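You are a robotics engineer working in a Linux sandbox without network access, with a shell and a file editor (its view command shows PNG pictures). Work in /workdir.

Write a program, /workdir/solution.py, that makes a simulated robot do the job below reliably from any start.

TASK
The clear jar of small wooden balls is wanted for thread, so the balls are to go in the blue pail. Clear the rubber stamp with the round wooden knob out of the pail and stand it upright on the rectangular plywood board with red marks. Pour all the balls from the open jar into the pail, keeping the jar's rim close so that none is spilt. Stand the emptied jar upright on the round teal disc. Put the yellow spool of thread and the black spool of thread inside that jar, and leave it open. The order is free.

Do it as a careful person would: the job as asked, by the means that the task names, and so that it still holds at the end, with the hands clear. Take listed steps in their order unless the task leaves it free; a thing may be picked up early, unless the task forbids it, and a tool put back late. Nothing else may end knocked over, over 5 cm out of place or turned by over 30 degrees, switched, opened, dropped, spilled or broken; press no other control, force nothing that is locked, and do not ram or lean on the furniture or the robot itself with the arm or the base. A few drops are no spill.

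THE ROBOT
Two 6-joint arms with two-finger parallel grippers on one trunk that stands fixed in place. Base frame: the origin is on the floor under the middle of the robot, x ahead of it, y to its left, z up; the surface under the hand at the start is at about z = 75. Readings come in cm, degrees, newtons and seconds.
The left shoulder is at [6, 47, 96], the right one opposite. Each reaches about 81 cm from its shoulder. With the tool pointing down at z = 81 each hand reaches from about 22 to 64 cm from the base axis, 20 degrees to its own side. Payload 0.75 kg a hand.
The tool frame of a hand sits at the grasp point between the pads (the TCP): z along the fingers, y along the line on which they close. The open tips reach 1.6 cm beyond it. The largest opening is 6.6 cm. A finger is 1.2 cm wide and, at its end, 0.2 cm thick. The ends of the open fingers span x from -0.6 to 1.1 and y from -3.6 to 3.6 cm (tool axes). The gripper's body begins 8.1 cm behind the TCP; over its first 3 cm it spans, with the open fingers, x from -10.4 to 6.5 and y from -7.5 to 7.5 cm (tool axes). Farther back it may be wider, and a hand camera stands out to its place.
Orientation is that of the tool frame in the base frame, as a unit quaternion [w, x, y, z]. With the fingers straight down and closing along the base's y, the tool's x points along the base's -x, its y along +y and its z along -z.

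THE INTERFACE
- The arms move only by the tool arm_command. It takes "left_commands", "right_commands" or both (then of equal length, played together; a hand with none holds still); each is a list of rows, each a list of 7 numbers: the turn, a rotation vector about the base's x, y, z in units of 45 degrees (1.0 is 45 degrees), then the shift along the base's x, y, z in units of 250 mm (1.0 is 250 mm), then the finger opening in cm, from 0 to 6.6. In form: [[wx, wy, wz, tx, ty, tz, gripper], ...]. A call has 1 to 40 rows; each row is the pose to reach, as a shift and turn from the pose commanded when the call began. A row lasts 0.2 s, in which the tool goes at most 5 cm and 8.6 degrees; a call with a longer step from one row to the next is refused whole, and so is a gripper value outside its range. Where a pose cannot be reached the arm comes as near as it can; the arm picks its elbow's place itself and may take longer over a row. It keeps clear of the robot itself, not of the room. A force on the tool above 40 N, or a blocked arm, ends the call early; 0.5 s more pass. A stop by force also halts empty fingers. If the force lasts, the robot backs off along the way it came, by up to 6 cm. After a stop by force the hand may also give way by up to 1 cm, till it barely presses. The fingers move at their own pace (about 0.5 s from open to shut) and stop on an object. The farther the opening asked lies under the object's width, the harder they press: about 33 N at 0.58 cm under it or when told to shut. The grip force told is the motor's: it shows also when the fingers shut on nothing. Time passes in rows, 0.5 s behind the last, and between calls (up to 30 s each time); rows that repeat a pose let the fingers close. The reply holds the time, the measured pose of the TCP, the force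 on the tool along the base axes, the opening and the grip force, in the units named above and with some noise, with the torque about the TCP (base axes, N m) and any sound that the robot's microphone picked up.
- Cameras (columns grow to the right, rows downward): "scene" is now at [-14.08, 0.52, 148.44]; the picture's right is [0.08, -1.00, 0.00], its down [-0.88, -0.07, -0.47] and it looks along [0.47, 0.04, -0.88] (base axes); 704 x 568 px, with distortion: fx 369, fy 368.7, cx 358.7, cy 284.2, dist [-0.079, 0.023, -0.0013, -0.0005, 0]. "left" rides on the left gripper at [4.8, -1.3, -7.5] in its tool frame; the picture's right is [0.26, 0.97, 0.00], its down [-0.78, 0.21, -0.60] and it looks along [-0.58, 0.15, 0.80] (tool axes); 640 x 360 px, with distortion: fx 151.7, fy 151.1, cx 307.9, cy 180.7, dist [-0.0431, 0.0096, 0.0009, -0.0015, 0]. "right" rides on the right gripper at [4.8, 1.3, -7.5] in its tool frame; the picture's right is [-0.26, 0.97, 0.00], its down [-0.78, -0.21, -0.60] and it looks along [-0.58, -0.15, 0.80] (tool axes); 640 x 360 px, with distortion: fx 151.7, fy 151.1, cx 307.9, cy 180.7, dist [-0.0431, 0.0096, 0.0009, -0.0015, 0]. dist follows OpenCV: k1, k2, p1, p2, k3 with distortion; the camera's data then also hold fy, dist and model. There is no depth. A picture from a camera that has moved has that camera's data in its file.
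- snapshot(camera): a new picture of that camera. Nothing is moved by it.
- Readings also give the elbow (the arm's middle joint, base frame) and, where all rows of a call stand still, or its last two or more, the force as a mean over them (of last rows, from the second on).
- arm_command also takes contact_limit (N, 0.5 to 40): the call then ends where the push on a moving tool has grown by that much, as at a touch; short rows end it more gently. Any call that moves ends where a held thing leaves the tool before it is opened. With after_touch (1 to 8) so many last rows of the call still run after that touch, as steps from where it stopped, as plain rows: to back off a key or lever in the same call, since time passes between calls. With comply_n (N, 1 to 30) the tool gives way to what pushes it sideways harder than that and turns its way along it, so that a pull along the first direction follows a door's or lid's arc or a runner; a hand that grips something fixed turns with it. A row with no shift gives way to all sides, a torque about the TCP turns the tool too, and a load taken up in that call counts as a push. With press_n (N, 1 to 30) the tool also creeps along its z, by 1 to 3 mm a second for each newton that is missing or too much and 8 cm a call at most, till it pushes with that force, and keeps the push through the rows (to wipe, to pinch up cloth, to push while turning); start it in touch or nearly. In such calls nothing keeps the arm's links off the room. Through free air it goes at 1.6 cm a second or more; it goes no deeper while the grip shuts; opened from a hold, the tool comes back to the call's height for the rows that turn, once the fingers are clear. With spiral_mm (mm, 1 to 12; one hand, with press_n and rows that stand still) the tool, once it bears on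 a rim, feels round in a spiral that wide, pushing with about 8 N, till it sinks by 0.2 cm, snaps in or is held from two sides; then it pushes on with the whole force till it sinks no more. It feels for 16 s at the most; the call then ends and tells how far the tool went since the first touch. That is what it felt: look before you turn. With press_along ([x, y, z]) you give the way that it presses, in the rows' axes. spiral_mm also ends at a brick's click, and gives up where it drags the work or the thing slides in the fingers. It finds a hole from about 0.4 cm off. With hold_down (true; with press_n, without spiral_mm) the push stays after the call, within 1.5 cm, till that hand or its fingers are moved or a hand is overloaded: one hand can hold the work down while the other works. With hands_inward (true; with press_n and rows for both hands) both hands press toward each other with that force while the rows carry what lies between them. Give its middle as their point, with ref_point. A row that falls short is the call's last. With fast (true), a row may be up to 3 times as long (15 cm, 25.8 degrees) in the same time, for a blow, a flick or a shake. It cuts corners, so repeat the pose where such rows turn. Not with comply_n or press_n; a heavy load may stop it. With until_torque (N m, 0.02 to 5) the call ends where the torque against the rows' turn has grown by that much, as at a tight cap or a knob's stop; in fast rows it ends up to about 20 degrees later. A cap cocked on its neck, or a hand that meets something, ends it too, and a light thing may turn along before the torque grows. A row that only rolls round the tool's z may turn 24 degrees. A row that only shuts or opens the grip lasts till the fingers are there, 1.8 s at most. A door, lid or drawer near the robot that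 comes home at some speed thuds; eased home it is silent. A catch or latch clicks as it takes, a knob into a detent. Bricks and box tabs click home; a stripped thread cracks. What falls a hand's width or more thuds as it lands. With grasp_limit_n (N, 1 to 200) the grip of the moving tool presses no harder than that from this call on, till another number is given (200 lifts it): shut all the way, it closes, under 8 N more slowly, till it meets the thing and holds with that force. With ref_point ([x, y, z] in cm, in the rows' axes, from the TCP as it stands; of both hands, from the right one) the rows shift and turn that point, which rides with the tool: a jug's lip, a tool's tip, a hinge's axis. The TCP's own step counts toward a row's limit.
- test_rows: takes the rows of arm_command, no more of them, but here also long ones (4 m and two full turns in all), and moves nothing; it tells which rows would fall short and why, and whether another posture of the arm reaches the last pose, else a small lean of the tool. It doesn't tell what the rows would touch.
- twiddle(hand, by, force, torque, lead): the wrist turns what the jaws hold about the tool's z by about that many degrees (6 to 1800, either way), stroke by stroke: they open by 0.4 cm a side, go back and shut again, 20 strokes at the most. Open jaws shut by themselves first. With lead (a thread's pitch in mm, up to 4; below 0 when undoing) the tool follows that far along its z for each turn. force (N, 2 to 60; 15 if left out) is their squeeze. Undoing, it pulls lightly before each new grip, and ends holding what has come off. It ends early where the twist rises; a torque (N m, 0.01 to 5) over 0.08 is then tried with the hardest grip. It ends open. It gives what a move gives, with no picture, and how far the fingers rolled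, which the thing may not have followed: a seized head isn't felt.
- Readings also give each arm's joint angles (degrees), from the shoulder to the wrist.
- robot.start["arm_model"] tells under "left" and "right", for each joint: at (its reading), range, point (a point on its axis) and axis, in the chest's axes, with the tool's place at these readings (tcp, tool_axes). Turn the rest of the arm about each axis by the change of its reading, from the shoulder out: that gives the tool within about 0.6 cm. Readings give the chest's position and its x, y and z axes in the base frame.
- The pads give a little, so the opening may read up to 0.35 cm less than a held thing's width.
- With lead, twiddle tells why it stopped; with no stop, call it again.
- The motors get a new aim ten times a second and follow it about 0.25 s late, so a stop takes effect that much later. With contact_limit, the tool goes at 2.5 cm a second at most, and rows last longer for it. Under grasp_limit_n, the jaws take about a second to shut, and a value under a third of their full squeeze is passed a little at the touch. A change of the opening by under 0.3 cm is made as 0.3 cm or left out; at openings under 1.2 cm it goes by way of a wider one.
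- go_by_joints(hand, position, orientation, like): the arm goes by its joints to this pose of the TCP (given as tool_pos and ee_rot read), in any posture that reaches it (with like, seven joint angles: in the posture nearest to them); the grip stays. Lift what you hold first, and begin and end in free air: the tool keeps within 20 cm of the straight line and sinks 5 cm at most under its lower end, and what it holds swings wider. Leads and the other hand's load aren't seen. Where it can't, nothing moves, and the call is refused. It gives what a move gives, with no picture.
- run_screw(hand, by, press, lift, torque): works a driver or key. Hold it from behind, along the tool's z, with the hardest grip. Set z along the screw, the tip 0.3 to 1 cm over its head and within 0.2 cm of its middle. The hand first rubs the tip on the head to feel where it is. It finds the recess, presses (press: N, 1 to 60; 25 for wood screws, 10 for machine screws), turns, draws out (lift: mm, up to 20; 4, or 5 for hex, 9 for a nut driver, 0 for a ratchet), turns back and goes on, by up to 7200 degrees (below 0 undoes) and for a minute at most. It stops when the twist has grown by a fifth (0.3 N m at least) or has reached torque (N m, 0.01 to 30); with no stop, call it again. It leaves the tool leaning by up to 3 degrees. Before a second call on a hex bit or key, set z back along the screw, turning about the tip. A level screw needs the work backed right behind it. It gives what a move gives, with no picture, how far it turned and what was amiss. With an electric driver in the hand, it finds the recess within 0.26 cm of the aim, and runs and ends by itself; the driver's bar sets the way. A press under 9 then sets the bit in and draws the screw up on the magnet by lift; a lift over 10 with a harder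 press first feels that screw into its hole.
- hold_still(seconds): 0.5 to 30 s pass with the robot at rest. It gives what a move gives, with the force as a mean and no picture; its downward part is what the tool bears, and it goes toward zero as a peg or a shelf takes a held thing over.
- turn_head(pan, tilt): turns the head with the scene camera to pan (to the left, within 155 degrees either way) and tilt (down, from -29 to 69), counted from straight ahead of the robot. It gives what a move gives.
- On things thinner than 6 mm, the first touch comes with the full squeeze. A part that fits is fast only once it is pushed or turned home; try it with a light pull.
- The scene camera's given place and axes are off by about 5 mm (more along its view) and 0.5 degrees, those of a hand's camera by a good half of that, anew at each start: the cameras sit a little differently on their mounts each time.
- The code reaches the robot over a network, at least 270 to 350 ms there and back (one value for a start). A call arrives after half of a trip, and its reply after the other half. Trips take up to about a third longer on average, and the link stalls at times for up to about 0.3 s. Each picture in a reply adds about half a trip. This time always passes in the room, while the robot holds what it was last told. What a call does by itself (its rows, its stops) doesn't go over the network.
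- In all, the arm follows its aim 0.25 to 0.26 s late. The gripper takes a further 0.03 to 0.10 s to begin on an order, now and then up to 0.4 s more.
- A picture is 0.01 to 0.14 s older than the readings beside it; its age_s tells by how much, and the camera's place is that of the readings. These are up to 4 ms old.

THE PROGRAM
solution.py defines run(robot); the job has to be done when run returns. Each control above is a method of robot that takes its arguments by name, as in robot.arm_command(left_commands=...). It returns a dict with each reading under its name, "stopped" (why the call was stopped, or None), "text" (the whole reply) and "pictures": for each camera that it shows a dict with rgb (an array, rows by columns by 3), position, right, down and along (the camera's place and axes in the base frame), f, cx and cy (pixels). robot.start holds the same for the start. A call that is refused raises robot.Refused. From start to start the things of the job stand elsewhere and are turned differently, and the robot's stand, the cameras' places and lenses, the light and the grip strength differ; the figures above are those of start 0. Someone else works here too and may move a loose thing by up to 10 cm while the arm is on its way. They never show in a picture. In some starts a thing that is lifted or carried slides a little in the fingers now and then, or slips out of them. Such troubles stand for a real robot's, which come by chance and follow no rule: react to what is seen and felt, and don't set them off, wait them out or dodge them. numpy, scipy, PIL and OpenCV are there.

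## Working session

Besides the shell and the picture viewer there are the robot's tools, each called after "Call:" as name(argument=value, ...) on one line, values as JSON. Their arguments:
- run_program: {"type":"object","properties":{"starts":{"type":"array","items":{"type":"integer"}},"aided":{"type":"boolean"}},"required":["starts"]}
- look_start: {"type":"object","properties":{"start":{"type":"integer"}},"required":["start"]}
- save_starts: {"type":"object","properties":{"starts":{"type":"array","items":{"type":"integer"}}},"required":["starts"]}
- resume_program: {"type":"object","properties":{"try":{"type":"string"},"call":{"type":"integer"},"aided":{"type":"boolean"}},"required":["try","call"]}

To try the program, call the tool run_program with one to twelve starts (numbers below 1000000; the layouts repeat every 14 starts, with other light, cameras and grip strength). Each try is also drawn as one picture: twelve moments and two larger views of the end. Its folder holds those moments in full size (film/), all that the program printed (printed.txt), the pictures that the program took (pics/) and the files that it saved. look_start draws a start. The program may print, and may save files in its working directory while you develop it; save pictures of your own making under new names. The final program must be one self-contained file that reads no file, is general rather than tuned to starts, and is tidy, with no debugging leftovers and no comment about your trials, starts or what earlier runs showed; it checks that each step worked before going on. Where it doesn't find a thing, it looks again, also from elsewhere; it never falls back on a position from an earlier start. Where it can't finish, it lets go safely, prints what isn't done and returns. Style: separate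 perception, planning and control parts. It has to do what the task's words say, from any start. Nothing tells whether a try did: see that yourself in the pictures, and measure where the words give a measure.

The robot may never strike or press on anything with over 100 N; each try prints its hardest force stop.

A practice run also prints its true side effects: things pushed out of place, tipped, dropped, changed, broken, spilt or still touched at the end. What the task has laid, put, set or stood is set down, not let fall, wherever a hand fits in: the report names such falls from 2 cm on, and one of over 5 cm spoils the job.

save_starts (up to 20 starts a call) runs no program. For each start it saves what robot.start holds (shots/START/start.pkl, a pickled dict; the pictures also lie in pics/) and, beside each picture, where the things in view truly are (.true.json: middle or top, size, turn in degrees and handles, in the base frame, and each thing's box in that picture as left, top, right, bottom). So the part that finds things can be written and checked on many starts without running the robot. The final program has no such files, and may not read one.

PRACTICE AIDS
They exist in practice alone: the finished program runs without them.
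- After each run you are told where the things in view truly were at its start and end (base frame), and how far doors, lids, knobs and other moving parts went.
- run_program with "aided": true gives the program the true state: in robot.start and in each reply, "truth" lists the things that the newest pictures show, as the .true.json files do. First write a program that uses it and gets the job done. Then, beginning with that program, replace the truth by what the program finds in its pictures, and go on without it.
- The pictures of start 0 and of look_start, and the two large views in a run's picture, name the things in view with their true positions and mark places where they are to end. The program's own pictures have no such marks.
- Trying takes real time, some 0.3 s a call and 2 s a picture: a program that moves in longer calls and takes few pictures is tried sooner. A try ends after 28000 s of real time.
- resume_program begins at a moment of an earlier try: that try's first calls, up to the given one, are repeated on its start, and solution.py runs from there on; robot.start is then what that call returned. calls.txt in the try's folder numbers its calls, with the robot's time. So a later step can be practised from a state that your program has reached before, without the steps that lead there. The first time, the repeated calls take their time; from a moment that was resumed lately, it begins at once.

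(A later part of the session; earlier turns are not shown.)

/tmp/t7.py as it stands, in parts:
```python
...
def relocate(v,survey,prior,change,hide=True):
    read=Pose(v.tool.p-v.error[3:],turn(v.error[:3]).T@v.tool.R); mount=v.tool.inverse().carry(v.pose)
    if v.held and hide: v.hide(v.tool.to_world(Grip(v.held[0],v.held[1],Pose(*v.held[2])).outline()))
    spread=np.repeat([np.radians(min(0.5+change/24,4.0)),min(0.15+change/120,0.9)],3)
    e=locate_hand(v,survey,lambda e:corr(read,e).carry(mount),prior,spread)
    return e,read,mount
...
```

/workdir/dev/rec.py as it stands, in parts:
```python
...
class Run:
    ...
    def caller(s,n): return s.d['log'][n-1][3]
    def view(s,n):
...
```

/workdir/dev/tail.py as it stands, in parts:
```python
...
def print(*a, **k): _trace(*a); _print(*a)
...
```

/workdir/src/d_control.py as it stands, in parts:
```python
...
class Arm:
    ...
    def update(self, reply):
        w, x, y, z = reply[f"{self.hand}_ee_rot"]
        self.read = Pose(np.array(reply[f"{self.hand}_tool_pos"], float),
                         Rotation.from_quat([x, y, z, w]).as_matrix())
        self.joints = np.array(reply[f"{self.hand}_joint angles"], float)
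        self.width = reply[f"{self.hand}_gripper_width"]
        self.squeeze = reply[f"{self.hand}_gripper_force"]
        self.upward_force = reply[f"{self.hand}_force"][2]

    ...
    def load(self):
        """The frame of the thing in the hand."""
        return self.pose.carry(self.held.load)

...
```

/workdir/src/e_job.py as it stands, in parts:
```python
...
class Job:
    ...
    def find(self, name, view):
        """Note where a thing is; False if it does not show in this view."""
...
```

```bash
cd /workdir; grep -v sink runs/023_start43/trace.txt | cut -c1-190 | sed -n 1,140p; cat dev/tail.py | head -120
```

```text
#1 t1  r turn_head -> [ 26.49 -11.77 116.69] F[-1.  1. -0.] w6.6
#2 t5 look_around/park/travel l 14 rows d[ 2.32 38.11 -4.59] g6.6 -> [ 29.95  47.38 112.79] F[12.  0. 10.] w6.6
#3 t9 look_around/park/travel r 14 rows d[  3.5  -35.22  -4.69] g6.6 -> [ 30.54 -47.14 112.23] F[13.  0.  9.] w6.6
#4 work/look_around/head_view snapshot scene
   . find_pail [42.27  7.35 75.  ]
   . fit_board [43.5  32.25 75.6 ]
   . find_disc [46.   -9.83 75.5 ]
   . match_body jar (0.143, array([ 55.11, -21.67,  75.  ]), (0, 0))
   . find_full_jar [ 55.11 -21.67  75.  ]
   . find_spool yellow [37.68 -9.41 75.  ]
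   . find_spool black [ 41.87 -22.46  75.  ]
#5 t15 clear_stamp/seek_stamp/look_down l 17 rows d[ 12.18 -37.85 -10.82] g6.6 -> [42.33  9.4  99.94] F[ 17. -17.   4.] w6.6
#6 seek_stamp/look_down/look snapshot left
   . located [-1.    1.03  1.04] [ 0.66 -1.12 -0.06] matches None 
   . find_rim [42.1   7.66 92.32]
   . match_body stamp (0.824, array([42.25,  7.4 , 75.  ]), (0, 0))
   . match_body stamp (0.402, array([45.42,  0.71, 75.55]), (90, 0))
   . match_body stamp (0.463, array([46.86, 10.69, 79.56]), (109, 90))
   . match_body stamp (0.414, array([44.98,  4.43, 76.9 ]), (40, 0))
   . match_body stamp (0.479, array([40.95,  2.51, 75.5 ]), (52, 0))
   . match_body stamp (0.486, array([48.  ,  7.19, 76.26]), (64, 0))
   . match_body stamp (0.423, array([47.54, 10.09, 76.2 ]), (76, 0))
   . match_body stamp (0.397, array([43.87, 12.34, 77.47]), (60, 90))
   . match_body stamp (0.405, array([44.54, 12.64, 78.33]), (80, 90))
#7 t26 clear_stamp/take/settle l 5 rows d[-0.58 -1.03 -8.29] g5.4 -> [41.58  8.47 93.55] F[ 4. -2.  6.] w5.41
#8 t27 clear_stamp/take/settle l 2 rows d[ 0.12 -0.07 -2.03] g5.4 -> [41.45  8.45 91.41] F[-1.  2.  4.] w5.41
#9 clear_stamp/take/look snapshot left
   . match_body stamp (0.821, array([42.18,  7.47, 75.4 ]), (0, 0))
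#10 t30 clear_stamp/take/settle l 4 rows d[ 0.22 -0.01 -5.63] g5.4 -> [41.47  8.34 86.02] F[ 3. -4.  6.] w5.41
#11 clear_stamp/take/look snapshot left
   . match_body stamp (0.789, array([42.27,  7.48, 75.2 ]), (0, 0))
#12 t32 clear_stamp/take/settle l 3 rows d[ 0.27  0.09 -3.56] g5.4 -> [41.88  8.3  82.31] F[ 3. -3.  5.] w5.41
#13 t33 clear_stamp/take/settle l 1 rows d[-0.16  0.19  0.01] g5.4 -> [41.72  8.66 81.88] F[ 6. -6.  2.] w5.41
#14 t34 clear_stamp/take/settle l 1 rows d[-0.   -0.17  0.44] g5.4 -> [41.71  8.67 81.84] F[ 8. -8.  1.] w5.41
#15 t35 clear_stamp/take/settle l 1 rows d[ 0.01 -0.18  0.48] g5.4 -> [41.73  8.62 81.84] F[10. -9. -1.] w5.41
#16 t36 clear_stamp/take/settle l 1 rows d[-0.01 -0.13  0.48] g5.4 -> [41.45  8.59 81.82] F[-2.  2. -5.] w5.41
#17 t38 take/grasp/set_opening l 2 rows d[0. 0. 0.] g0.0 -> [41.39  8.49 81.85] F[ 4. -4.  0.] w2.87
#18 t40 clear_stamp/take/withdraw l 4 rows d[0.   0.   6.93] g0.0 -> [41.2   8.74 88.01] F[-3.  2. -8.] w2.87
#19 t43 clear_stamp/stand_stamp/travel l 15 rows d[ 1.59 24.69  5.04] g0.0 -> [43.3  32.73 95.8 ] F[ 2. -2.  6.] w2.87
#20 clear_stamp/stand_stamp/look snapshot left
   . located [-2.01  1.46  0.81] [ 0.83 -0.95  0.22] matches None 
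#21 stand_stamp/check_unmoved/head_view snapshot scene
   . fit_board [43.5  32.25 75.6 ]
#33 t60 stand_stamp/set_down/unload l 1 rows d[0.  0.  0.4] g0.0 -> [42.58 33.36 82.01] F[-4.  6.  8.] w2.84
#34 t61 stand_stamp/set_down/unload l 1 rows d[0.  0.  0.4] g0.0 -> [42.2  33.33 81.95] F[-3.  2.  1.] w2.81
#35 t62 stand_stamp/set_down/set_opening l 2 rows d[0. 0. 0.] g6.6 -> [42.11 33.14 81.92] F[ 4. -2.  4.] w6.6
#36 t64 stand_stamp/set_down/withdraw l 4 rows d[0.   0.   6.86] g6.6 -> [41.45 33.43 87.16] F[-2.  0. -9.] w6.6
#37 t68 look_around/park/travel l 15 rows d[-12.28  14.52  24.62] g6.6 -> [ 30.22  47.53 112.94] F[12. -1.  8.] w6.6
#38 work/look_around/head_view snapshot scene
   . find_pail [42.26  7.33 75.  ]
   . fit_board [43.5  32.05 75.6 ]
   . find_disc [46.   -9.83 75.5 ]
   . match_body jar (0.144, array([ 55.03, -21.7 ,  75.  ]), (0, 0))
   . find_full_jar [ 55.03 -21.7   75.  ]
   . find_spool yellow [37.68 -9.41 75.  ]
   . find_spool black [ 41.87 -22.46  75.  ]
#39 t73 clear_stamp/seek_stamp/look_down l 13 rows d[ 12.9  -13.11 -17.85] g6.6 -> [42.73 34.57 95.84] F[2. 0. 7.] w6.6
#40 seek_stamp/look_down/look snapshot left
   . located [-2.18  1.78  0.89] [ 0.78 -0.96  0.13] matches None 
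   . match_body stamp (0.542, array([42.7, 32. , 75.6]), (0, 0))
   . match_body stamp (0.369, array([40.69, 35.11, 75.75]), (90, 0))
   . match_body stamp (0.324, array([33.25, 31.06, 79.56]), (109, 90))
   . fit_board [43.35 31.9  75.6 ]
#41 t80 look_around/park/travel l 12 rows d[-13.5   13.35  16.11] g6.6 -> [ 29.77  47.64 111.15] F[11. -1.  7.] w6.6
#42 work/look_around/head_view snapshot scene
   . find_pail [42.25  7.33 75.  ]
   . fit_board [43.5  32.05 75.6 ]
   . find_disc [46.   -9.83 75.5 ]
   . match_body jar (0.143, array([ 55.07, -21.67,  75.  ]), (0, 0))
   . find_full_jar [ 55.07 -21.67  75.  ]
   . find_spool yellow [37.68 -9.41 75.  ]
   . find_spool black [ 41.87 -22.46  75.  ]
#43 empty_jar/take_jar/look snapshot right
   . located [-0.01 -1.71 -5.88] [ 0.15 -0.62  0.86] matches None 
#44 t87 empty_jar/take_jar/bend_wrist r go_by_joints -> [ 43.91 -46.42 101.12] F[ 2. -1.  9.] w6.6
#45 t91 empty_jar/take_jar/travel r 17 rows d[  6.65  18.57 -14.27] g6.6 -> [ 50.46 -28.09  87.01] F[ 4. -1.  5.] w6.6
#46 empty_jar/take_jar/look snapshot right
   . located [-0.01 -1.71 -5.88] [ 0.15 -0.62  0.86] matches None FAILED
   . range_jar [ 56.74 -21.5   74.83]
#47 t94 empty_jar/take_jar/settle r 4 rows d[ 3.2   2.66 -4.72] g6.6 -> [ 53.14 -25.27  81.7 ] F[-14.  -5.   6.] w6.6
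#48 t95 empty_jar/take_jar/settle r 1 rows d[ 0.5  -0.22  0.48] g6.6 -> [ 53.73 -25.41  82.04] F[-15.  -1.   6.] w6.6
#49 empty_jar/take_jar/look snapshot right
   . range_jar [ 55.74 -21.25  75.17]
#50 t97 empty_jar/take_jar/settle r 2 rows d[ 0.42  2.57 -1.29] g6.6 -> [ 54.01 -23.13  80.71] F[-14.  -5.   8.] w6.6
#51 t98 empty_jar/take_jar/settle r 1 rows d[0.13 0.22 0.04] g6.6 -> [ 54.3  -22.8   80.76] F[-15.  -4.   6.] w6.6
#52 t99 empty_jar/take_jar/settle r 1 rows d[-0.16 -0.11 -0.01] g6.6 -> [ 54.32 -22.78  80.77] F[-8. -2.  6.] w6.6
#53 t100 empty_jar/take_jar/settle r 1 rows d[-0.18 -0.13 -0.02] g6.6 -> [ 54.41 -22.8   80.84] F[5. 2. 3.] w6.6
#54 t101 empty_jar/take_jar/settle r 1 rows d[-0.27 -0.11 -0.09] g6.6 -> [ 53.96 -22.9   80.47] F[6. 2. 1.] w6.6
#55 empty_jar/take_jar/look snapshot right
   . range_jar [ 55.42 -21.1   75.25]
#56 t103 empty_jar/take_jar/settle r 1 rows d[ 0.48  1.06 -0.06] g6.6 -> [ 54.09 -22.01  80.51] F[-14.  -4.   7.] w6.6
#57 t104 empty_jar/take_jar/settle r 1 rows d[ 0.28  0.13 -0.11] g6.6 -> [ 54.47 -21.91  80.39] F[-14.  -4.   7.] w6.6
#58 t106 empty_jar/take_jar/settle r 2 rows d[ 1.12  1.92 -1.29] g6.6 -> [ 55.48 -20.09  79.18] F[-15.  -6.   8.] w6.6
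#59 t108 take_jar/grasp/set_opening r 2 rows d[0. 0. 0.] g0.0 -> [ 55.58 -20.02  79.17] F[-12.  -4.   8.] w5.54
#60 t109 empty_jar/take_jar/withdraw r 3 rows d[0. 0. 5.] g0.0 -> [ 55.5  -19.98  82.08] F[ 16.   5. -12.] w5.54
#61 t114 empty_jar/pour/travel r 16 rows d[-11.84  29.08  18.37] g0.0 -> [ 44.29   8.83 101.78] F[ -8. -20.   1.] w5.54
#62 t118 work/empty_jar/pour r 19 rows d[-3.49  1.64 -3.81] g0.0 -> [40.59 10.76 98.2 ] F[-10. -24.  -2.] w5.54
#63 empty_jar/pour/look snapshot right
   . find_rim [42.19  8.29 93.98]
#64 t121 empty_jar/pour/tip_out r 7 rows d[ 1.17 -0.24  0.19] g0.0 -> [41.78 10.58 98.41] F[0. 4. 4.] w5.54
#65 t126 empty_jar/pour/tip_out r 21 rows d[-2.72 -2.95  1.73] g0.0 -> [39.29  7.86 98.29] F[ 8. 19. -6.] w5.54
#66 t128 empty_jar/pour/tip_out r 7 rows d[1.08 0.27 2.2 ] g0.0 -> [40.01  8.02 99.73] F[ -2.  -1. -10.] w5.54
#67 pour/tip_out/look snapshot right
   . ball_area 0.0
#68 t132 empty_jar/pour/tip_out r 9 rows d[1.71 2.52 0.65] g0.0 -> [ 41.68  10.46 102.99] F[-10. -24.  -4.] w5.54
#69 t137 work/empty_jar/pour r 22 rows d[ 1.29 -0.89  0.97] g0.0 -> [ 43.32   9.99 102.88] F[ 6. 14. -0.] w5.54
#70 t138 work/empty_jar/pour r 2 rows d[ 0.34 -0.89  1.17] g0.0 -> [ 43.71   9.27 102.61] F[10. 23. -6.] w5.54
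#71 t143 empty_jar/stand_jar/travel r 19 rows d[  4.09 -27.23 -14.82] g0.0 -> [ 47.93 -18.43  91.21] F[3. 1. 5.] w5.45
#72 empty_jar/stand_jar/look snapshot right
   . located [-0.01 -1.71 -5.88] [ 0.15 -0.62 -0.99] matches None FAILED
   . range_jar [ 48.05 -19.2   85.55]
   . find_disc [ 49.81 -11.71  75.5 ]
   . range_disc [49.56 -7.26 72.7 ]
#73 stand_jar/check_unmoved/head_view snapshot scene
   . find_disc [46.01 -9.83 75.5 ]
#74 t147 work/empty_jar/stand_jar r 4 rows d[ 1.38 12.14 -6.16] g0.0 -> [48.78 -6.83 84.55] F[-21. -12.   5.] w5.45
#87 t161 stand_jar/set_down/unload r 1 rows d[0.  0.  0.4] g0.0 -> [49.41 -6.21 79.59] F[1. 1. 7.] w5.45
#88 t162 stand_jar/set_down/unload r 1 rows d[0.  0.  0.4] g0.0 -> [49.4  -6.21 79.59] F[13.  8.  2.] w5.45
#89 t163 stand_jar/set_down/set_opening r 2 rows d[0. 0. 0.] g6.6 -> [49.19 -6.44 79.16] F[8. 4. 1.] w6.6
#90 t165 stand_jar/set_down/withdraw r 4 rows d[ 0.77 -3.36  5.53] g6.6 -> [49.8  -9.78 82.47] F[ 23.  10. -11.] w6.6
#91 t170 look_around/park/travel r 22 rows d[ -5.29 -32.54  18.92] g6.6 -> [ 45.15 -42.   103.24] F[15. -1. -5.] w6.6
#92 t172 look_around/park/travel r 4 rows d[-1.3  -4.38 -1.85] g6.6 -> [ 43.69 -46.62 102.47] F[2. 2. 9.] w6.6
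#93 work/look_around/head_view snapshot scene
   . find_pail [42.25  7.33 75.  ]
   . fit_board [43.5  32.05 75.6 ]
   . find_disc [46.06 -9.83 75.5 ]
   . match_body jar (0.159, array([49.29, -8.77, 75.  ]), (0, 0))
   . thread_area yellow 0.0
   . thread_area black 0.0
   . find_spool yellow [37.68 -9.41 75.  ]
   . find_spool black [ 41.87 -22.45  75.  ]
#94 t180 empty_jar/take_jar/travel r 22 rows d[  5.66  30.39 -14.87] g6.6 -> [ 49.02 -16.17  87.33] F[5. 1. 5.] w6.6
#95 empty_jar/take_jar/look snapshot right
   . located [-0.01 -1.71 -5.88] [ 0.15 -0.62  0.61] matches None FAILED
   . range_jar None
Setback: the jar is no longer where it was.
#96 t182 work/recover/withdraw r 4 rows d[ 0.08 -3.46  5.5 ] g6.6 -> [ 49.03 -19.64  90.52] F[12.  3. -8.] w6.6
#97 t187 look_around/park/travel r 21 rows d[ -5.18 -26.74  10.87] g6.6 -> [ 44.33 -46.4  103.24] F[16. -3. -6.] w6.6
#98 work/look_around/head_view snapshot scene
   . find_pail [42.27  7.33 75.  ]


# ---- development only ----
import pickle as _pickle, time as _time, traceback as _tb, sys as _sys
np.set_printoptions(suppress=True, linewidth=220, precision=2)
_LOG, _VIEWS = [], []
_TRACE = open("trace.txt", "w")
_print = print
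def _trace(*a): _print(*a, file=_TRACE, flush=True)
def print(*a, **k): _trace(*a); _print(*a)
def note(*a): _trace("   .", *a)
def _caller():
    f = _sys._getframe(2); names = []
    while f:
        n = f.f_code.co_name
        if f.f_code.co_filename == _caller.__code__.co_filename and not n.startswith(("_", "<")) and n not in ("run", "call", "command", "move"): names.append(n)
        f = f.f_back
    return "/".join(names[::-1][-3:])
class _Rec:
    def __init__(s, robot):
        s._r = robot; s.start = dict(robot.start); s.Refused = robot.Refused; s.n = 0
        s.start["pictures"] = dict(s.start.get("pictures") or {})
        for h in ("left", "right"):
            if h not in s.start["pictures"]: s.start["pictures"][h] = s.snapshot(camera=h)["pictures"][h]
    def __getattr__(s, name):
        fn = getattr(s._r, name)
        def call(**kw):
            rep = fn(**kw); s.n += 1
            _LOG.append((name, kw, rep, _caller()))
            if name == "snapshot": _trace(f"#{s.n} {_caller()} snapshot {kw['camera']}")
            else:
                h = kw.get("hand") or ("left" if "left_commands" in kw else "right")
                rows = kw.get(h + "_commands")
                last = f"{len(rows)} rows d{np.array(rows[-1][3:6])*25} g{rows[-1][6]:.1f}" if rows else name
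                extra = [k for k in rep if "out of reach" in k] + ([rep["stopped"]] if rep["stopped"] else []) + [f"{k}={rep[k]}" for k in rep if "sound" in k or "hear" in k]
                _trace(f"#{s.n} t{rep['t']:.0f} {_caller()} {h[0]} {last} -> {np.array(rep[h+'_tool_pos'])} F{np.array(rep[h+'_force']).round(0)} w{rep[h+'_gripper_width']}", *extra)
            return rep
        return call
_look = Arm.look
def _dbg_look(self, *a, **k):
    old = self.error.copy()
    v = _look(self, *a, **k)
    if hasattr(v, "matches") or (a and a[0] is not None): note("located", np.degrees(self.error[:3]), self.error[3:], "matches", getattr(v, "matches", None), "" if (old != self.error).any() else "FAILED")
    _VIEWS.append(dict(n=self.robot.n, hand=self.hand, pose=tuple(v.pose), tool=tuple(self.pose), table=v.table, width=self.width, hidden=np.packbits(v.hidden), error=self.error.copy(), held=None if not self.held else (self.held.name, self.held.wrist, tuple(self.held.load))))
    return v
Arm.look = _dbg_look
_run = run
def run(robot):
    t0 = _time.time()
    try:
        _run(_Rec(robot))
    except Exception:
        print(_tb.format_exc()[-900:])
    finally:
        start = {k: v for k, v in robot.start.items()}
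        slim = [(n, kw, {k: ({c: {a: b for a, b in p.items() if a != "rgb"} for c, p in v.items()} if k == "pictures" else v) for k, v in rep.items()}, c) for n, kw, rep, c in _LOG]
        _pickle.dump(dict(start=start, log=slim, views=_VIEWS), open("log.pkl", "wb"))
        print("calls", len(_LOG), "real %.0f s" % (_time.time() - t0), "cpu %.0f s" % _time.process_time())

def _wrap(name):
    fn = globals()[name]
    def inner(*a, **k):
        r = fn(*a, **k)
        note(name, *[x for x in a if isinstance(x, str)], (round(float(r.score), 3), r.pose.p, rest_of(r.pose)) if isinstance(r, Match) else r.p if isinstance(r, Pose) else r)
        return r
    globals()[name] = inner
for _n in ("match_body", "range_jar", "find_rim", "ball_area", "thread_area", "find_disc", "range_disc", "fit_board", "find_flange", "find_pail", "find_full_jar", "find_spool"): _wrap(_n)
```

```bash
cd /workdir; ls runs | sed 's/_.*//' | sort | uniq -c; cat dev/rec.py | head -80; cat dev/fake.py | head -60; cat /tmp/t10.py
```

```text
      1 002
      1 003
      1 004
      1 007
      4 008
      6 009
     12 010
      8 011
      4 012
      1 013
      6 014
     12 015
     12 016
     12 017
      1 018
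     12 019
     12 020
     12 021
      3 022
     12 023
import pickle,glob,os,re,sys,json
import numpy as np
def load_src(g,files=('a_common.py','b_perception.py','c_planning.py','d_control.py')):
    exec(''.join(open('/workdir/src/'+f).read() for f in files),g)
class Run:
    def __init__(s,path,g):
        s.g=g; s.path=path; s.d=pickle.load(open(path+'/log.pkl','rb'))
        files=sorted(f for f in glob.glob(path+'/pics/*.png') if not os.path.basename(f).startswith('000'))
        snaps=[i+1 for i,l in enumerate(s.d['log']) if l[0]=='snapshot']
        s.files=dict(zip(snaps,files)); s.views={v['n']:v for v in s.d['views']}
    def caller(s,n): return s.d['log'][n-1][3]
    def view(s,n):
        import cv2
        g=s.g; name,kw,rep,c=s.d['log'][n-1]; pic=dict(rep['pictures'][kw['camera']]); pic['rgb']=cv2.imread(s.files[n])[...,::-1].copy()
        v=g['View'](pic); v.file=s.files[n]
        if n in s.views:
            r=s.views[n]; v.pose=g['Pose'](*r['pose']); v.tool=g['Pose'](*r['tool']); v.table=r['table']; v.width=r['width']; v.held=r['held']; v.error=r['error']
            v.hidden=np.unpackbits(r['hidden']).reshape(v.hidden.shape)
        else: v.table=g['table_colour'](v)
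        return v
    def find(s,pat): return [n for n in s.files if re.search(pat,s.caller(n))]
def plain_view(g,png):
    import cv2
    pic=json.load(open(png[:-4]+'.json')); pic['rgb']=cv2.imread(png)[...,::-1].copy()
    v=g['View'](pic); v.table=g['table_colour'](v); return v
import sys; sys.path.insert(0,'/workdir/dev')
from rec import *
class Fake:
    def __init__(s,g,hand,error=None):
        s.g=g; s.hand=hand; s.error=np.zeros(6) if error is None else error
        s.mount=g['Pose'](np.array([4.8,1.3 if hand=='right' else -1.3,-7.5]),np.eye(3))
    def as_read(s,pose): return s.g['Pose'](pose.p-s.error[3:],s.g['turn'](s.error[:3]).T@pose.R)
    def parking(s,wrist): return s.g['Arm'].parking(s,wrist)
exec(open('/tmp/t7.py').read().split('def one(path)')[0].replace("exec(open('/tmp/t6.py').read().split('def one')[0])",open('/tmp/t6.py').read().split('def one')[0]))
def one(path):
  try:
    r=Run(path,globals()); log=r.d['log']
    n=r.find('stand_jar/look')[0]; t=[x for x in r.find('take_jar/look') if x<n][-3]
    survey=r.view(max(x for x in r.find('look_around/head_view') if x<t))
    w=r.view(t); mount=w.tool.inverse().carry(w.pose)
    v=View(r.d['start']['pictures']['right']); v.tool=read_pose(r.d['start']); v.error=np.zeros(6); v.held=None; v.pose=v.tool.carry(mount)
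    for side in (1,-1):
        finger=finger_points(6.6,length=7.0); finger=np.vstack([finger[finger[:,1]*side>0],lattice([-4.0],side*(3.3+np.array([0.4,7.0])),[-8.0])]); v.hide(v.tool.to_world(finger))
    e0,*_=relocate(v,survey,np.zeros(6),90)
    et,*_=relocate(r.view(t),survey,np.zeros(6),90)
    sp=r.find('seek_spool/look_down'); ed=r.views[sp[0]]['error'] if sp else None
    et2=es2=None
    if e0 is not None:
        pr=np.r_[0,0,0,e0[3:]]
        et2,*_=relocate(r.view(t),survey,pr,90); es2,*_=relocate(r.view(n),survey,pr if et2 is None else et2,90 if et2 is None else 40,False)
    return f"{path[-11:]} y{v.tool.p[1]:4.0f} start {fe(e0)} | take {fe(et)} | take2 {fe(et2)} | stand2 {fe(es2)} | spool {fe(ed)}"
  except Exception as e: return path[-11:]+' '+repr(e)
if __name__=='__main__':
  with Pool(2) as p:
    for o in p.imap(one,[d for k in ('022','020','016') for d in sorted(glob.glob(f'/workdir/runs/{k}_start*'))]): print(o,flush=True)
```

```bash
cd /workdir; for d in runs/021_start* runs/023_start*; do echo "== $d"; grep -B1 "located" $d/trace.txt | grep -v '^--' | paste - - | grep right | sed -e 's/snapshot right//' -e 's/matches None//' -e 's/\. located//' | awk '{$1=$1};1' | cut -c1-110 | head -5; done
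```

```text
== runs/021_start58
== runs/021_start59
== runs/021_start60
== runs/021_start61
== runs/021_start62
== runs/021_start63
== runs/021_start64
== runs/021_start65
== runs/021_start66
== runs/021_start67
== runs/021_start68
== runs/021_start69
== runs/023_start36
#41 empty_jar/take_jar/look [-2.78 -0.99 -1.95] [-0.3 -0.05 0.55]
#44 empty_jar/take_jar/look [1.08 1.05 2.28] [-1.29 0.73 0.05]
#67 empty_jar/stand_jar/look [-0.78 1.98 2.7 ] [-1.68 0.77 -0.15]
#87 seek_spool/look_down/look [ 0.06 -1.43 0.19] [-0.71 0.37 0.24]
#90 stow/take/look [-0.61 -1.86 -0.16] [-0.49 0.22 0.02]
== runs/023_start39
#45 empty_jar/take_jar/look [-2.41 1.29 -2.69] [ 0.26 0.03 -0.08]
#48 empty_jar/take_jar/look [-4.19 2.49 -0.94] [ 0.55 0.58 -0.04]
#75 empty_jar/stand_jar/look [-4.19 2.49 -0.94] [ 0.55 0.58 -0.37] FAILED
#95 empty_jar/take_jar/look [ 2.75 -0.28 2.38] [0.69 1.33 0.08]
#108 empty_jar/stand_jar/look [2.45 0.6 2.13] [0.48 1.35 0.09]
== runs/023_start43
#43 empty_jar/take_jar/look [-0.01 -1.71 -5.88] [ 0.15 -0.62 0.86]
#46 empty_jar/take_jar/look [-0.01 -1.71 -5.88] [ 0.15 -0.62 0.86] FAILED
#72 empty_jar/stand_jar/look [-0.01 -1.71 -5.88] [ 0.15 -0.62 -0.99] FAILED
#95 empty_jar/take_jar/look [-0.01 -1.71 -5.88] [ 0.15 -0.62 0.61] FAILED
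#100 empty_jar/take_jar/look [-0.01 -1.71 -5.88] [ 0.15 -0.62 0.61] FAILED
== runs/023_start44
#40 empty_jar/take_jar/look [-0.2 -3.85 -1.99] [ 0.05 -0.69 1.08]
#43 empty_jar/take_jar/look [ 1.89 -2.66 -2.31] [ 0.5 -1.35 1.14]
#68 empty_jar/stand_jar/look [ 4.64 -0.44 -0.53] [-0.55 -0.89 0.3 ]
#90 seek_spool/look_down/look [ 2.95 -2.07 -1.13] [ 0.63 -0.91 0.67]
#93 stow/take/look [ 2.16 -2.11 -1.67] [ 1. -0.7 0.12]
== runs/023_start46
#42 empty_jar/take_jar/look [-2.24 -0.43 1.15] [-0.06 -0.45 0.33]
#46 empty_jar/take_jar/look [-2.24 -0.43 1.15] [-0.06 -0.45 0.33] FAILED
#76 empty_jar/stand_jar/look [-0.84 -1.95 3.26] [-0.87 0.31 0.29]
#96 seek_spool/look_down/look [-0.5 -1.51 2.64] [-0.4 0.17 0.26]
#99 stow/take/look [-0.51 -1.53 2.57] [-0.25 0.19 -0.03]
== runs/023_start47
#57 empty_jar/take_jar/look [-3.54 -1.44 1.07] [ 0.36 -0.14 0.07]
#60 empty_jar/take_jar/look [-2.97 -2.46 4.54] [1.01 1.36 0.49]
#75 empty_jar/take_jar/look [-3.14 -2.5 4.38] [1.06 1.45 0.47]
#96 empty_jar/stand_jar/look [-3.2 -1.64 5.45] [-0.28 1.71 -0.57]
#117 seek_spool/look_down/look [-2.27 -2.71 3.97] [0.92 0.71 0.04]
== runs/023_start48
#40 empty_jar/take_jar/look [ 0.44 0.87 -0.75] [ 0.09 -0.13 0.43]
#43 empty_jar/take_jar/look [-1.85 -1.14 -4.04] [ 0.84 -0.17 0.08]
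#61 empty_jar/take_jar/look [-1.47 -1.17 -3.65] [ 0.79 -0.24 -0.12]
#88 empty_jar/stand_jar/look [-1.47 -1.17 -3.65] [ 0.79 -0.24 -0.44] FAILED
#109 seek_spool/look_down/look [-1.47 1.68 -0.6 ] [ 0.44 -0.11 0.31]
== runs/023_start50
#43 empty_jar/take_jar/look [-1.42 -1.45 -1.81] [ 0.39 0.43 -0.45]
#46 empty_jar/take_jar/look [1.78 0.87 1.98] [-0.34 1.84 -0.41]
#74 empty_jar/stand_jar/look [1.78 0.87 1.98] [-0.34 1.84 0.46] FAILED
#99 seek_spool/look_down/look [ 0.28 -1.72 -0.42] [-0.14 1.74 -0. ]
#102 stow/take/look [-0.64 -2.06 -0.97] [ 0.08 1.68 -0.16]
== runs/023_start53
#41 empty_jar/take_jar/look [-1.27 1.58 -2.75] [ 0.28 0.41 -0.75]
#44 empty_jar/take_jar/look [-1.27 1.58 -2.75] [ 0.28 0.41 -0.75] FAILED
#67 empty_jar/stand_jar/look [-1.27 1.58 -2.75] [0.28 0.41 0.02] FAILED
#89 seek_spool/look_down/look [-0.95 0.18 -1.07] [ 0.37 0.65 -0.41]
#91 stow/take/look [-1.15 -0.43 -1.19] [ 0.46 0.65 -0.8 ]
== runs/023_start61
#41 empty_jar/take_jar/look [-3.99 -0.72 0.62] [ 0.17 -0.2 0.2 ]
#44 empty_jar/take_jar/look [-2.49 -2.18 4.67] [0.29 0.73 0.66]
#67 empty_jar/stand_jar/look [-2.03 -1.2 7.6 ] [-0.43 -0.04 -0.28]
#88 seek_spool/look_down/look [-2.31 -2.67 4.01] [ 0.55 -0.03 0.09]
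#91 stow/take/look [-3.37 -2.91 3.5 ] [ 0.19 -0.12 -0.61]
== runs/023_start62
#40 empty_jar/take_jar/look [ 1.08 1.22 -0.42] [ 0.44 0.29 -0.41]
#43 empty_jar/take_jar/look [ 1.08 1.22 -0.42] [ 0.44 0.29 -0.41] FAILED
#64 empty_jar/stand_jar/look [0.27 2.27 0.04] [ 1.14 -0.07 -0.4 ]
#85 seek_spool/look_down/look [-0.21 1.67 -0.81] [ 0.97 -0.3 -0.09]
#88 stow/take/look [-0.71 1.67 -0.77] [ 0.88 -0.34 -0.11]
== runs/023_start64
#40 empty_jar/take_jar/look [-1.24 -1.54 -1.24] [-0.18 0.46 -0.43]
#43 empty_jar/take_jar/look [2.17 0.47 3.37] [-1.53 1.58 -0.2 ]
#69 empty_jar/stand_jar/look [2.17 0.47 3.37] [-1.53 1.58 0.31] FAILED
#91 seek_spool/look_down/look [ 0.2 -1.88 0.05] [-0.75 2.06 -0.1 ]
#94 stow/take/look [-0.45 -2.26 -0.37] [-0.73 1.98 -0.14]grep: runs/021_start58/trace.txt: No such file or directory
grep: runs/021_start59/trace.txt: No such file or directory
grep: runs/021_start60/trace.txt: No such file or directory
grep: runs/021_start61/trace.txt: No such file or directory
grep: runs/021_start62/trace.txt: No such file or directory
grep: runs/021_start63/trace.txt: No such file or directory
grep: runs/021_start64/trace.txt: No such file or directory
grep: runs/021_start65/trace.txt: No such file or directory
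grep: runs/021_start66/trace.txt: No such file or directory
grep: runs/021_start67/trace.txt: No such file or directory
grep: runs/021_start68/trace.txt: No such file or directory
grep: runs/021_start69/trace.txt: No such file or directory
```

```bash
cd /workdir; cat /tmp/t6.py | head -30; cat /tmp/t7.py | head -40; python - <<'E'
import pickle,numpy as np
d=pickle.load(open('runs/023_start43/log.pkl','rb'))
m=d['start']['arm_model']['right']
import pprint; pprint.pprint(m)
print(d['log'][3][2].keys())
E
```

```text
import sys; sys.path.insert(0,'/workdir/dev')
from fake import *
load_src(globals())
from multiprocessing import Pool
def read_pose(rep):
    w,x,y,z=rep['right_ee_rot']; return Pose(np.array(rep['right_tool_pos']),Rotation.from_quat([x,y,z,w]).as_matrix())
def corr(p,e): return Pose(p.p+e[3:],turn(e[:3])@p.R)
def held_fit(v,load):
    j=glass_edges(v); best=(0,None); jar=v.tool.carry(load); mid=jar.to_world(4*UP)
    for a in range(-9,10,3):
      for b in (-3,0,3):
        R=turn(np.radians(a)*v.tool.R[:,1])@turn(np.radians(b)*np.cross(v.tool.R[:,1],jar.R[:,2]))@jar.R
        pose=Pose(mid-4*R[:,2],R)
        sh=lattice(np.arange(-1.8,1.9,.15),np.arange(-.45,.5,.15),np.arange(-1.8,1.9,.15))@jar.R.T
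        (pts,nor),=outlines_of(v,[pose.to_world(BODIES['jar'].parts[0])])
        s=np.nan_to_num(j(pts[::2],nor[::2],sh))
        if s.max()>best[0]: best=(s.max(),pose.shifted(sh[s.argmax()]),a,b)
    return best
def one(path):
  try:
    r=Run(path,globals()); log=r.d['log']
    n=r.find('stand_jar/look')[0]; v=r.view(n); load=Pose(*v.held[2])
    s,jar,a,b=held_fit(v,load); tl=v.tool.inverse().carry(jar)
    dload=load.to_local(tl.p)
    # release
    k=next(i for i in range(n,len(log)) if 'set_down/set_opening' in log[i][3]); rel=corr(read_pose(log[k][2]),v.error)
    put=rel.carry(tl).p
    m=next(x for x in r.find('look_around/head_view') if x>k); hv=r.view(m); disc=find_disc(hv); hj=find_clear_jar(hv,disc,5.0)
    true=put-(hj-disc); fw=unit(v.tool.R[:,2]*[1,1,0]); B=np.array([fw,np.cross(UP,fw),UP])
    plane=find_disc(v,around(disc,5)); rng=None if plane is None else range_disc(v,plane)
exec(open('/tmp/t6.py').read().split('def one')[0])
def relocate(v,survey,prior,change,hide=True):
    read=Pose(v.tool.p-v.error[3:],turn(v.error[:3]).T@v.tool.R); mount=v.tool.inverse().carry(v.pose)
    if v.held and hide: v.hide(v.tool.to_world(Grip(v.held[0],v.held[1],Pose(*v.held[2])).outline()))
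    spread=np.repeat([np.radians(min(0.5+change/24,4.0)),min(0.15+change/120,0.9)],3)
    e=locate_hand(v,survey,lambda e:corr(read,e).carry(mount),prior,spread)
    return e,read,mount
fe=lambda e:'            failed             ' if e is None else '%4.1f %4.1f %4.1f / %4.1f %4.1f %4.1f'%(*np.degrees(e[:3]),*e[3:])
def one(path):
  try:
    r=Run(path,globals()); log=r.d['log']
    n=r.find('stand_jar/look')[0]; survey=r.view(max(x for x in r.find('look_around/head_view') if x<n)); disc=find_disc(survey)
    t=[x for x in r.find('take_jar/look') if x<n][-3]; a=[x for x in r.find('pour/look') if x<n][-1]; b=[x for x in r.find('tip_out/look') if x<n][-1]
    out=path[-11:]
    et,*_=relocate(r.view(t),survey,np.zeros(6),90)
    ea,*_=relocate(r.view(a),survey,np.zeros(6),90)
    eb,*_=relocate(r.view(b),survey,np.zeros(6),90)
    es,*_=relocate(r.view(n),survey,np.zeros(6),90,False)
    pr=eb if eb is not None else ea
    es2=et2=None
    if pr is not None:
        es2,*_=relocate(r.view(n),survey,pr,60,False); et2,*_=relocate(r.view(t),survey,pr,60,False)
    return f"{out} take {fe(et)} | 100 {fe(ea)} | 165 {fe(eb)} | stand {fe(es)} | stand2 {fe(es2)} | take2 {fe(et2)}"
  except Exception as e: return path[-11:]+' '+repr(e)
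if __name__=='__main__':
  with Pool(2) as p:
    for o in p.imap(one,[d for k in ('022','020') for d in sorted(glob.glob(f'/workdir/runs/{k}_start*'))]): print(o,flush=True)
{'at': [59.82, 16.57, 0.0, 46.48, -0.04, 117.64, 59.65],
 'axis': [[0.0, 0.0, 1.0],
          [-0.8644, 0.5028, 0.0],
          [0.0, 0.0, 0.0],
          [-0.8644, 0.5028, 0.0],
          [0.4482, 0.7706, 0.4531],
          [-0.8643, 0.503, -0.0006],
          [-0.0056, -0.0107, -0.9999]],
 'point': [[6.0, -47.0, -4.8],
           [6.0, -47.0, 0.0],
           [6.0, -47.0, 0.0],
           [13.17, -34.67, 27.06],
           [22.13, -19.26, 36.12],
           [26.62, -11.55, 40.65],
           [26.56, -11.66, 30.18]],
 'range': [[-175.0, 175.0],
           [-104.0, 70.0],
           [0.0, 0.0],
           [2.0, 178.0],
           [-175.0, 175.0],
           [-105.0, 126.0],
           [-175.0, 175.0]],
 'slides': [False, False, False, False, False, False, False],
 'tcp': [26.51, -11.77, 20.68],
 'tool_axes': [[-1.0, -0.0017, 0.0048],
               [-0.0018, 0.9999, -0.0107],
               [-0.0048, -0.0107, -0.9999]]}
dict_keys(['stopped', 'text', 'taken', 'pictures'])
```

```bash
mkdir -p /tmp/w; cat > /tmp/w/collect.py <<'E'
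exec(open('/tmp/t7.py').read().split('def one(path)')[0].replace("exec(open('/tmp/t6.py').read().split('def one')[0])",open('/tmp/t6.py').read().split('def one')[0]))
import scipy.optimize as so
last={}
def least_squares(*a,**k):
    r=so.least_squares(*a,**k); last['r']=r; return r
def one(path):
  out=[]
  try:
    r=Run(path,globals()); log=r.d['log']; heads=r.find('look_around/head_view'); cache={}
    for n,rec in r.views.items():
        if n not in r.files: continue
        c=r.caller(n)
        if rec['hand']=='left' and 'take/look' in c: continue
        hs=[x for x in heads if x<n]
        if not hs: continue
        h=max(hs)
        if h not in cache: cache={h:r.view(h)}
        v=r.view(n)
        k=max(i for i in range(n) if log[i][0]!='snapshot'); q=np.array(log[k][2][rec['hand']+'_joint angles']); F=np.array(log[k][2][rec['hand']+'_force'])
        e,read,mount=relocate(v,cache[h],v.error*[1,1,1,.5,.5,0],90,False)
        info=None if e is None else last['r'].jac[:-6].T@last['r'].jac[:-6]
        out.append(dict(path=path,n=n,caller=c,hand=rec['hand'],q=q,F=F,read=tuple(read),e=e,info=info,used=v.error,held=v.held and v.held[0],cnt=0 if e is None else (len(last['r'].fun)-6)//2))
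  except Exception as ex: print(path,repr(ex))
  return out
if __name__=='__main__':
  with Pool(2) as p:
    res=[o for o in p.imap(one,[d for k in ('023','022','020','019') for d in sorted(glob.glob(f'/workdir/runs/{k}_start*')) if os.path.exists(d+'/log.pkl')])]
  pickle.dump(res,open('/tmp/w/locs.pkl','wb')); print(len(res),sum(map(len,res)))
E
cd /tmp/w; time OMP_NUM_THREADS=1 python collect.py
```

```text
39 860
real	4m5.213s
user	7m43.466s
sys	0m14.395s
```

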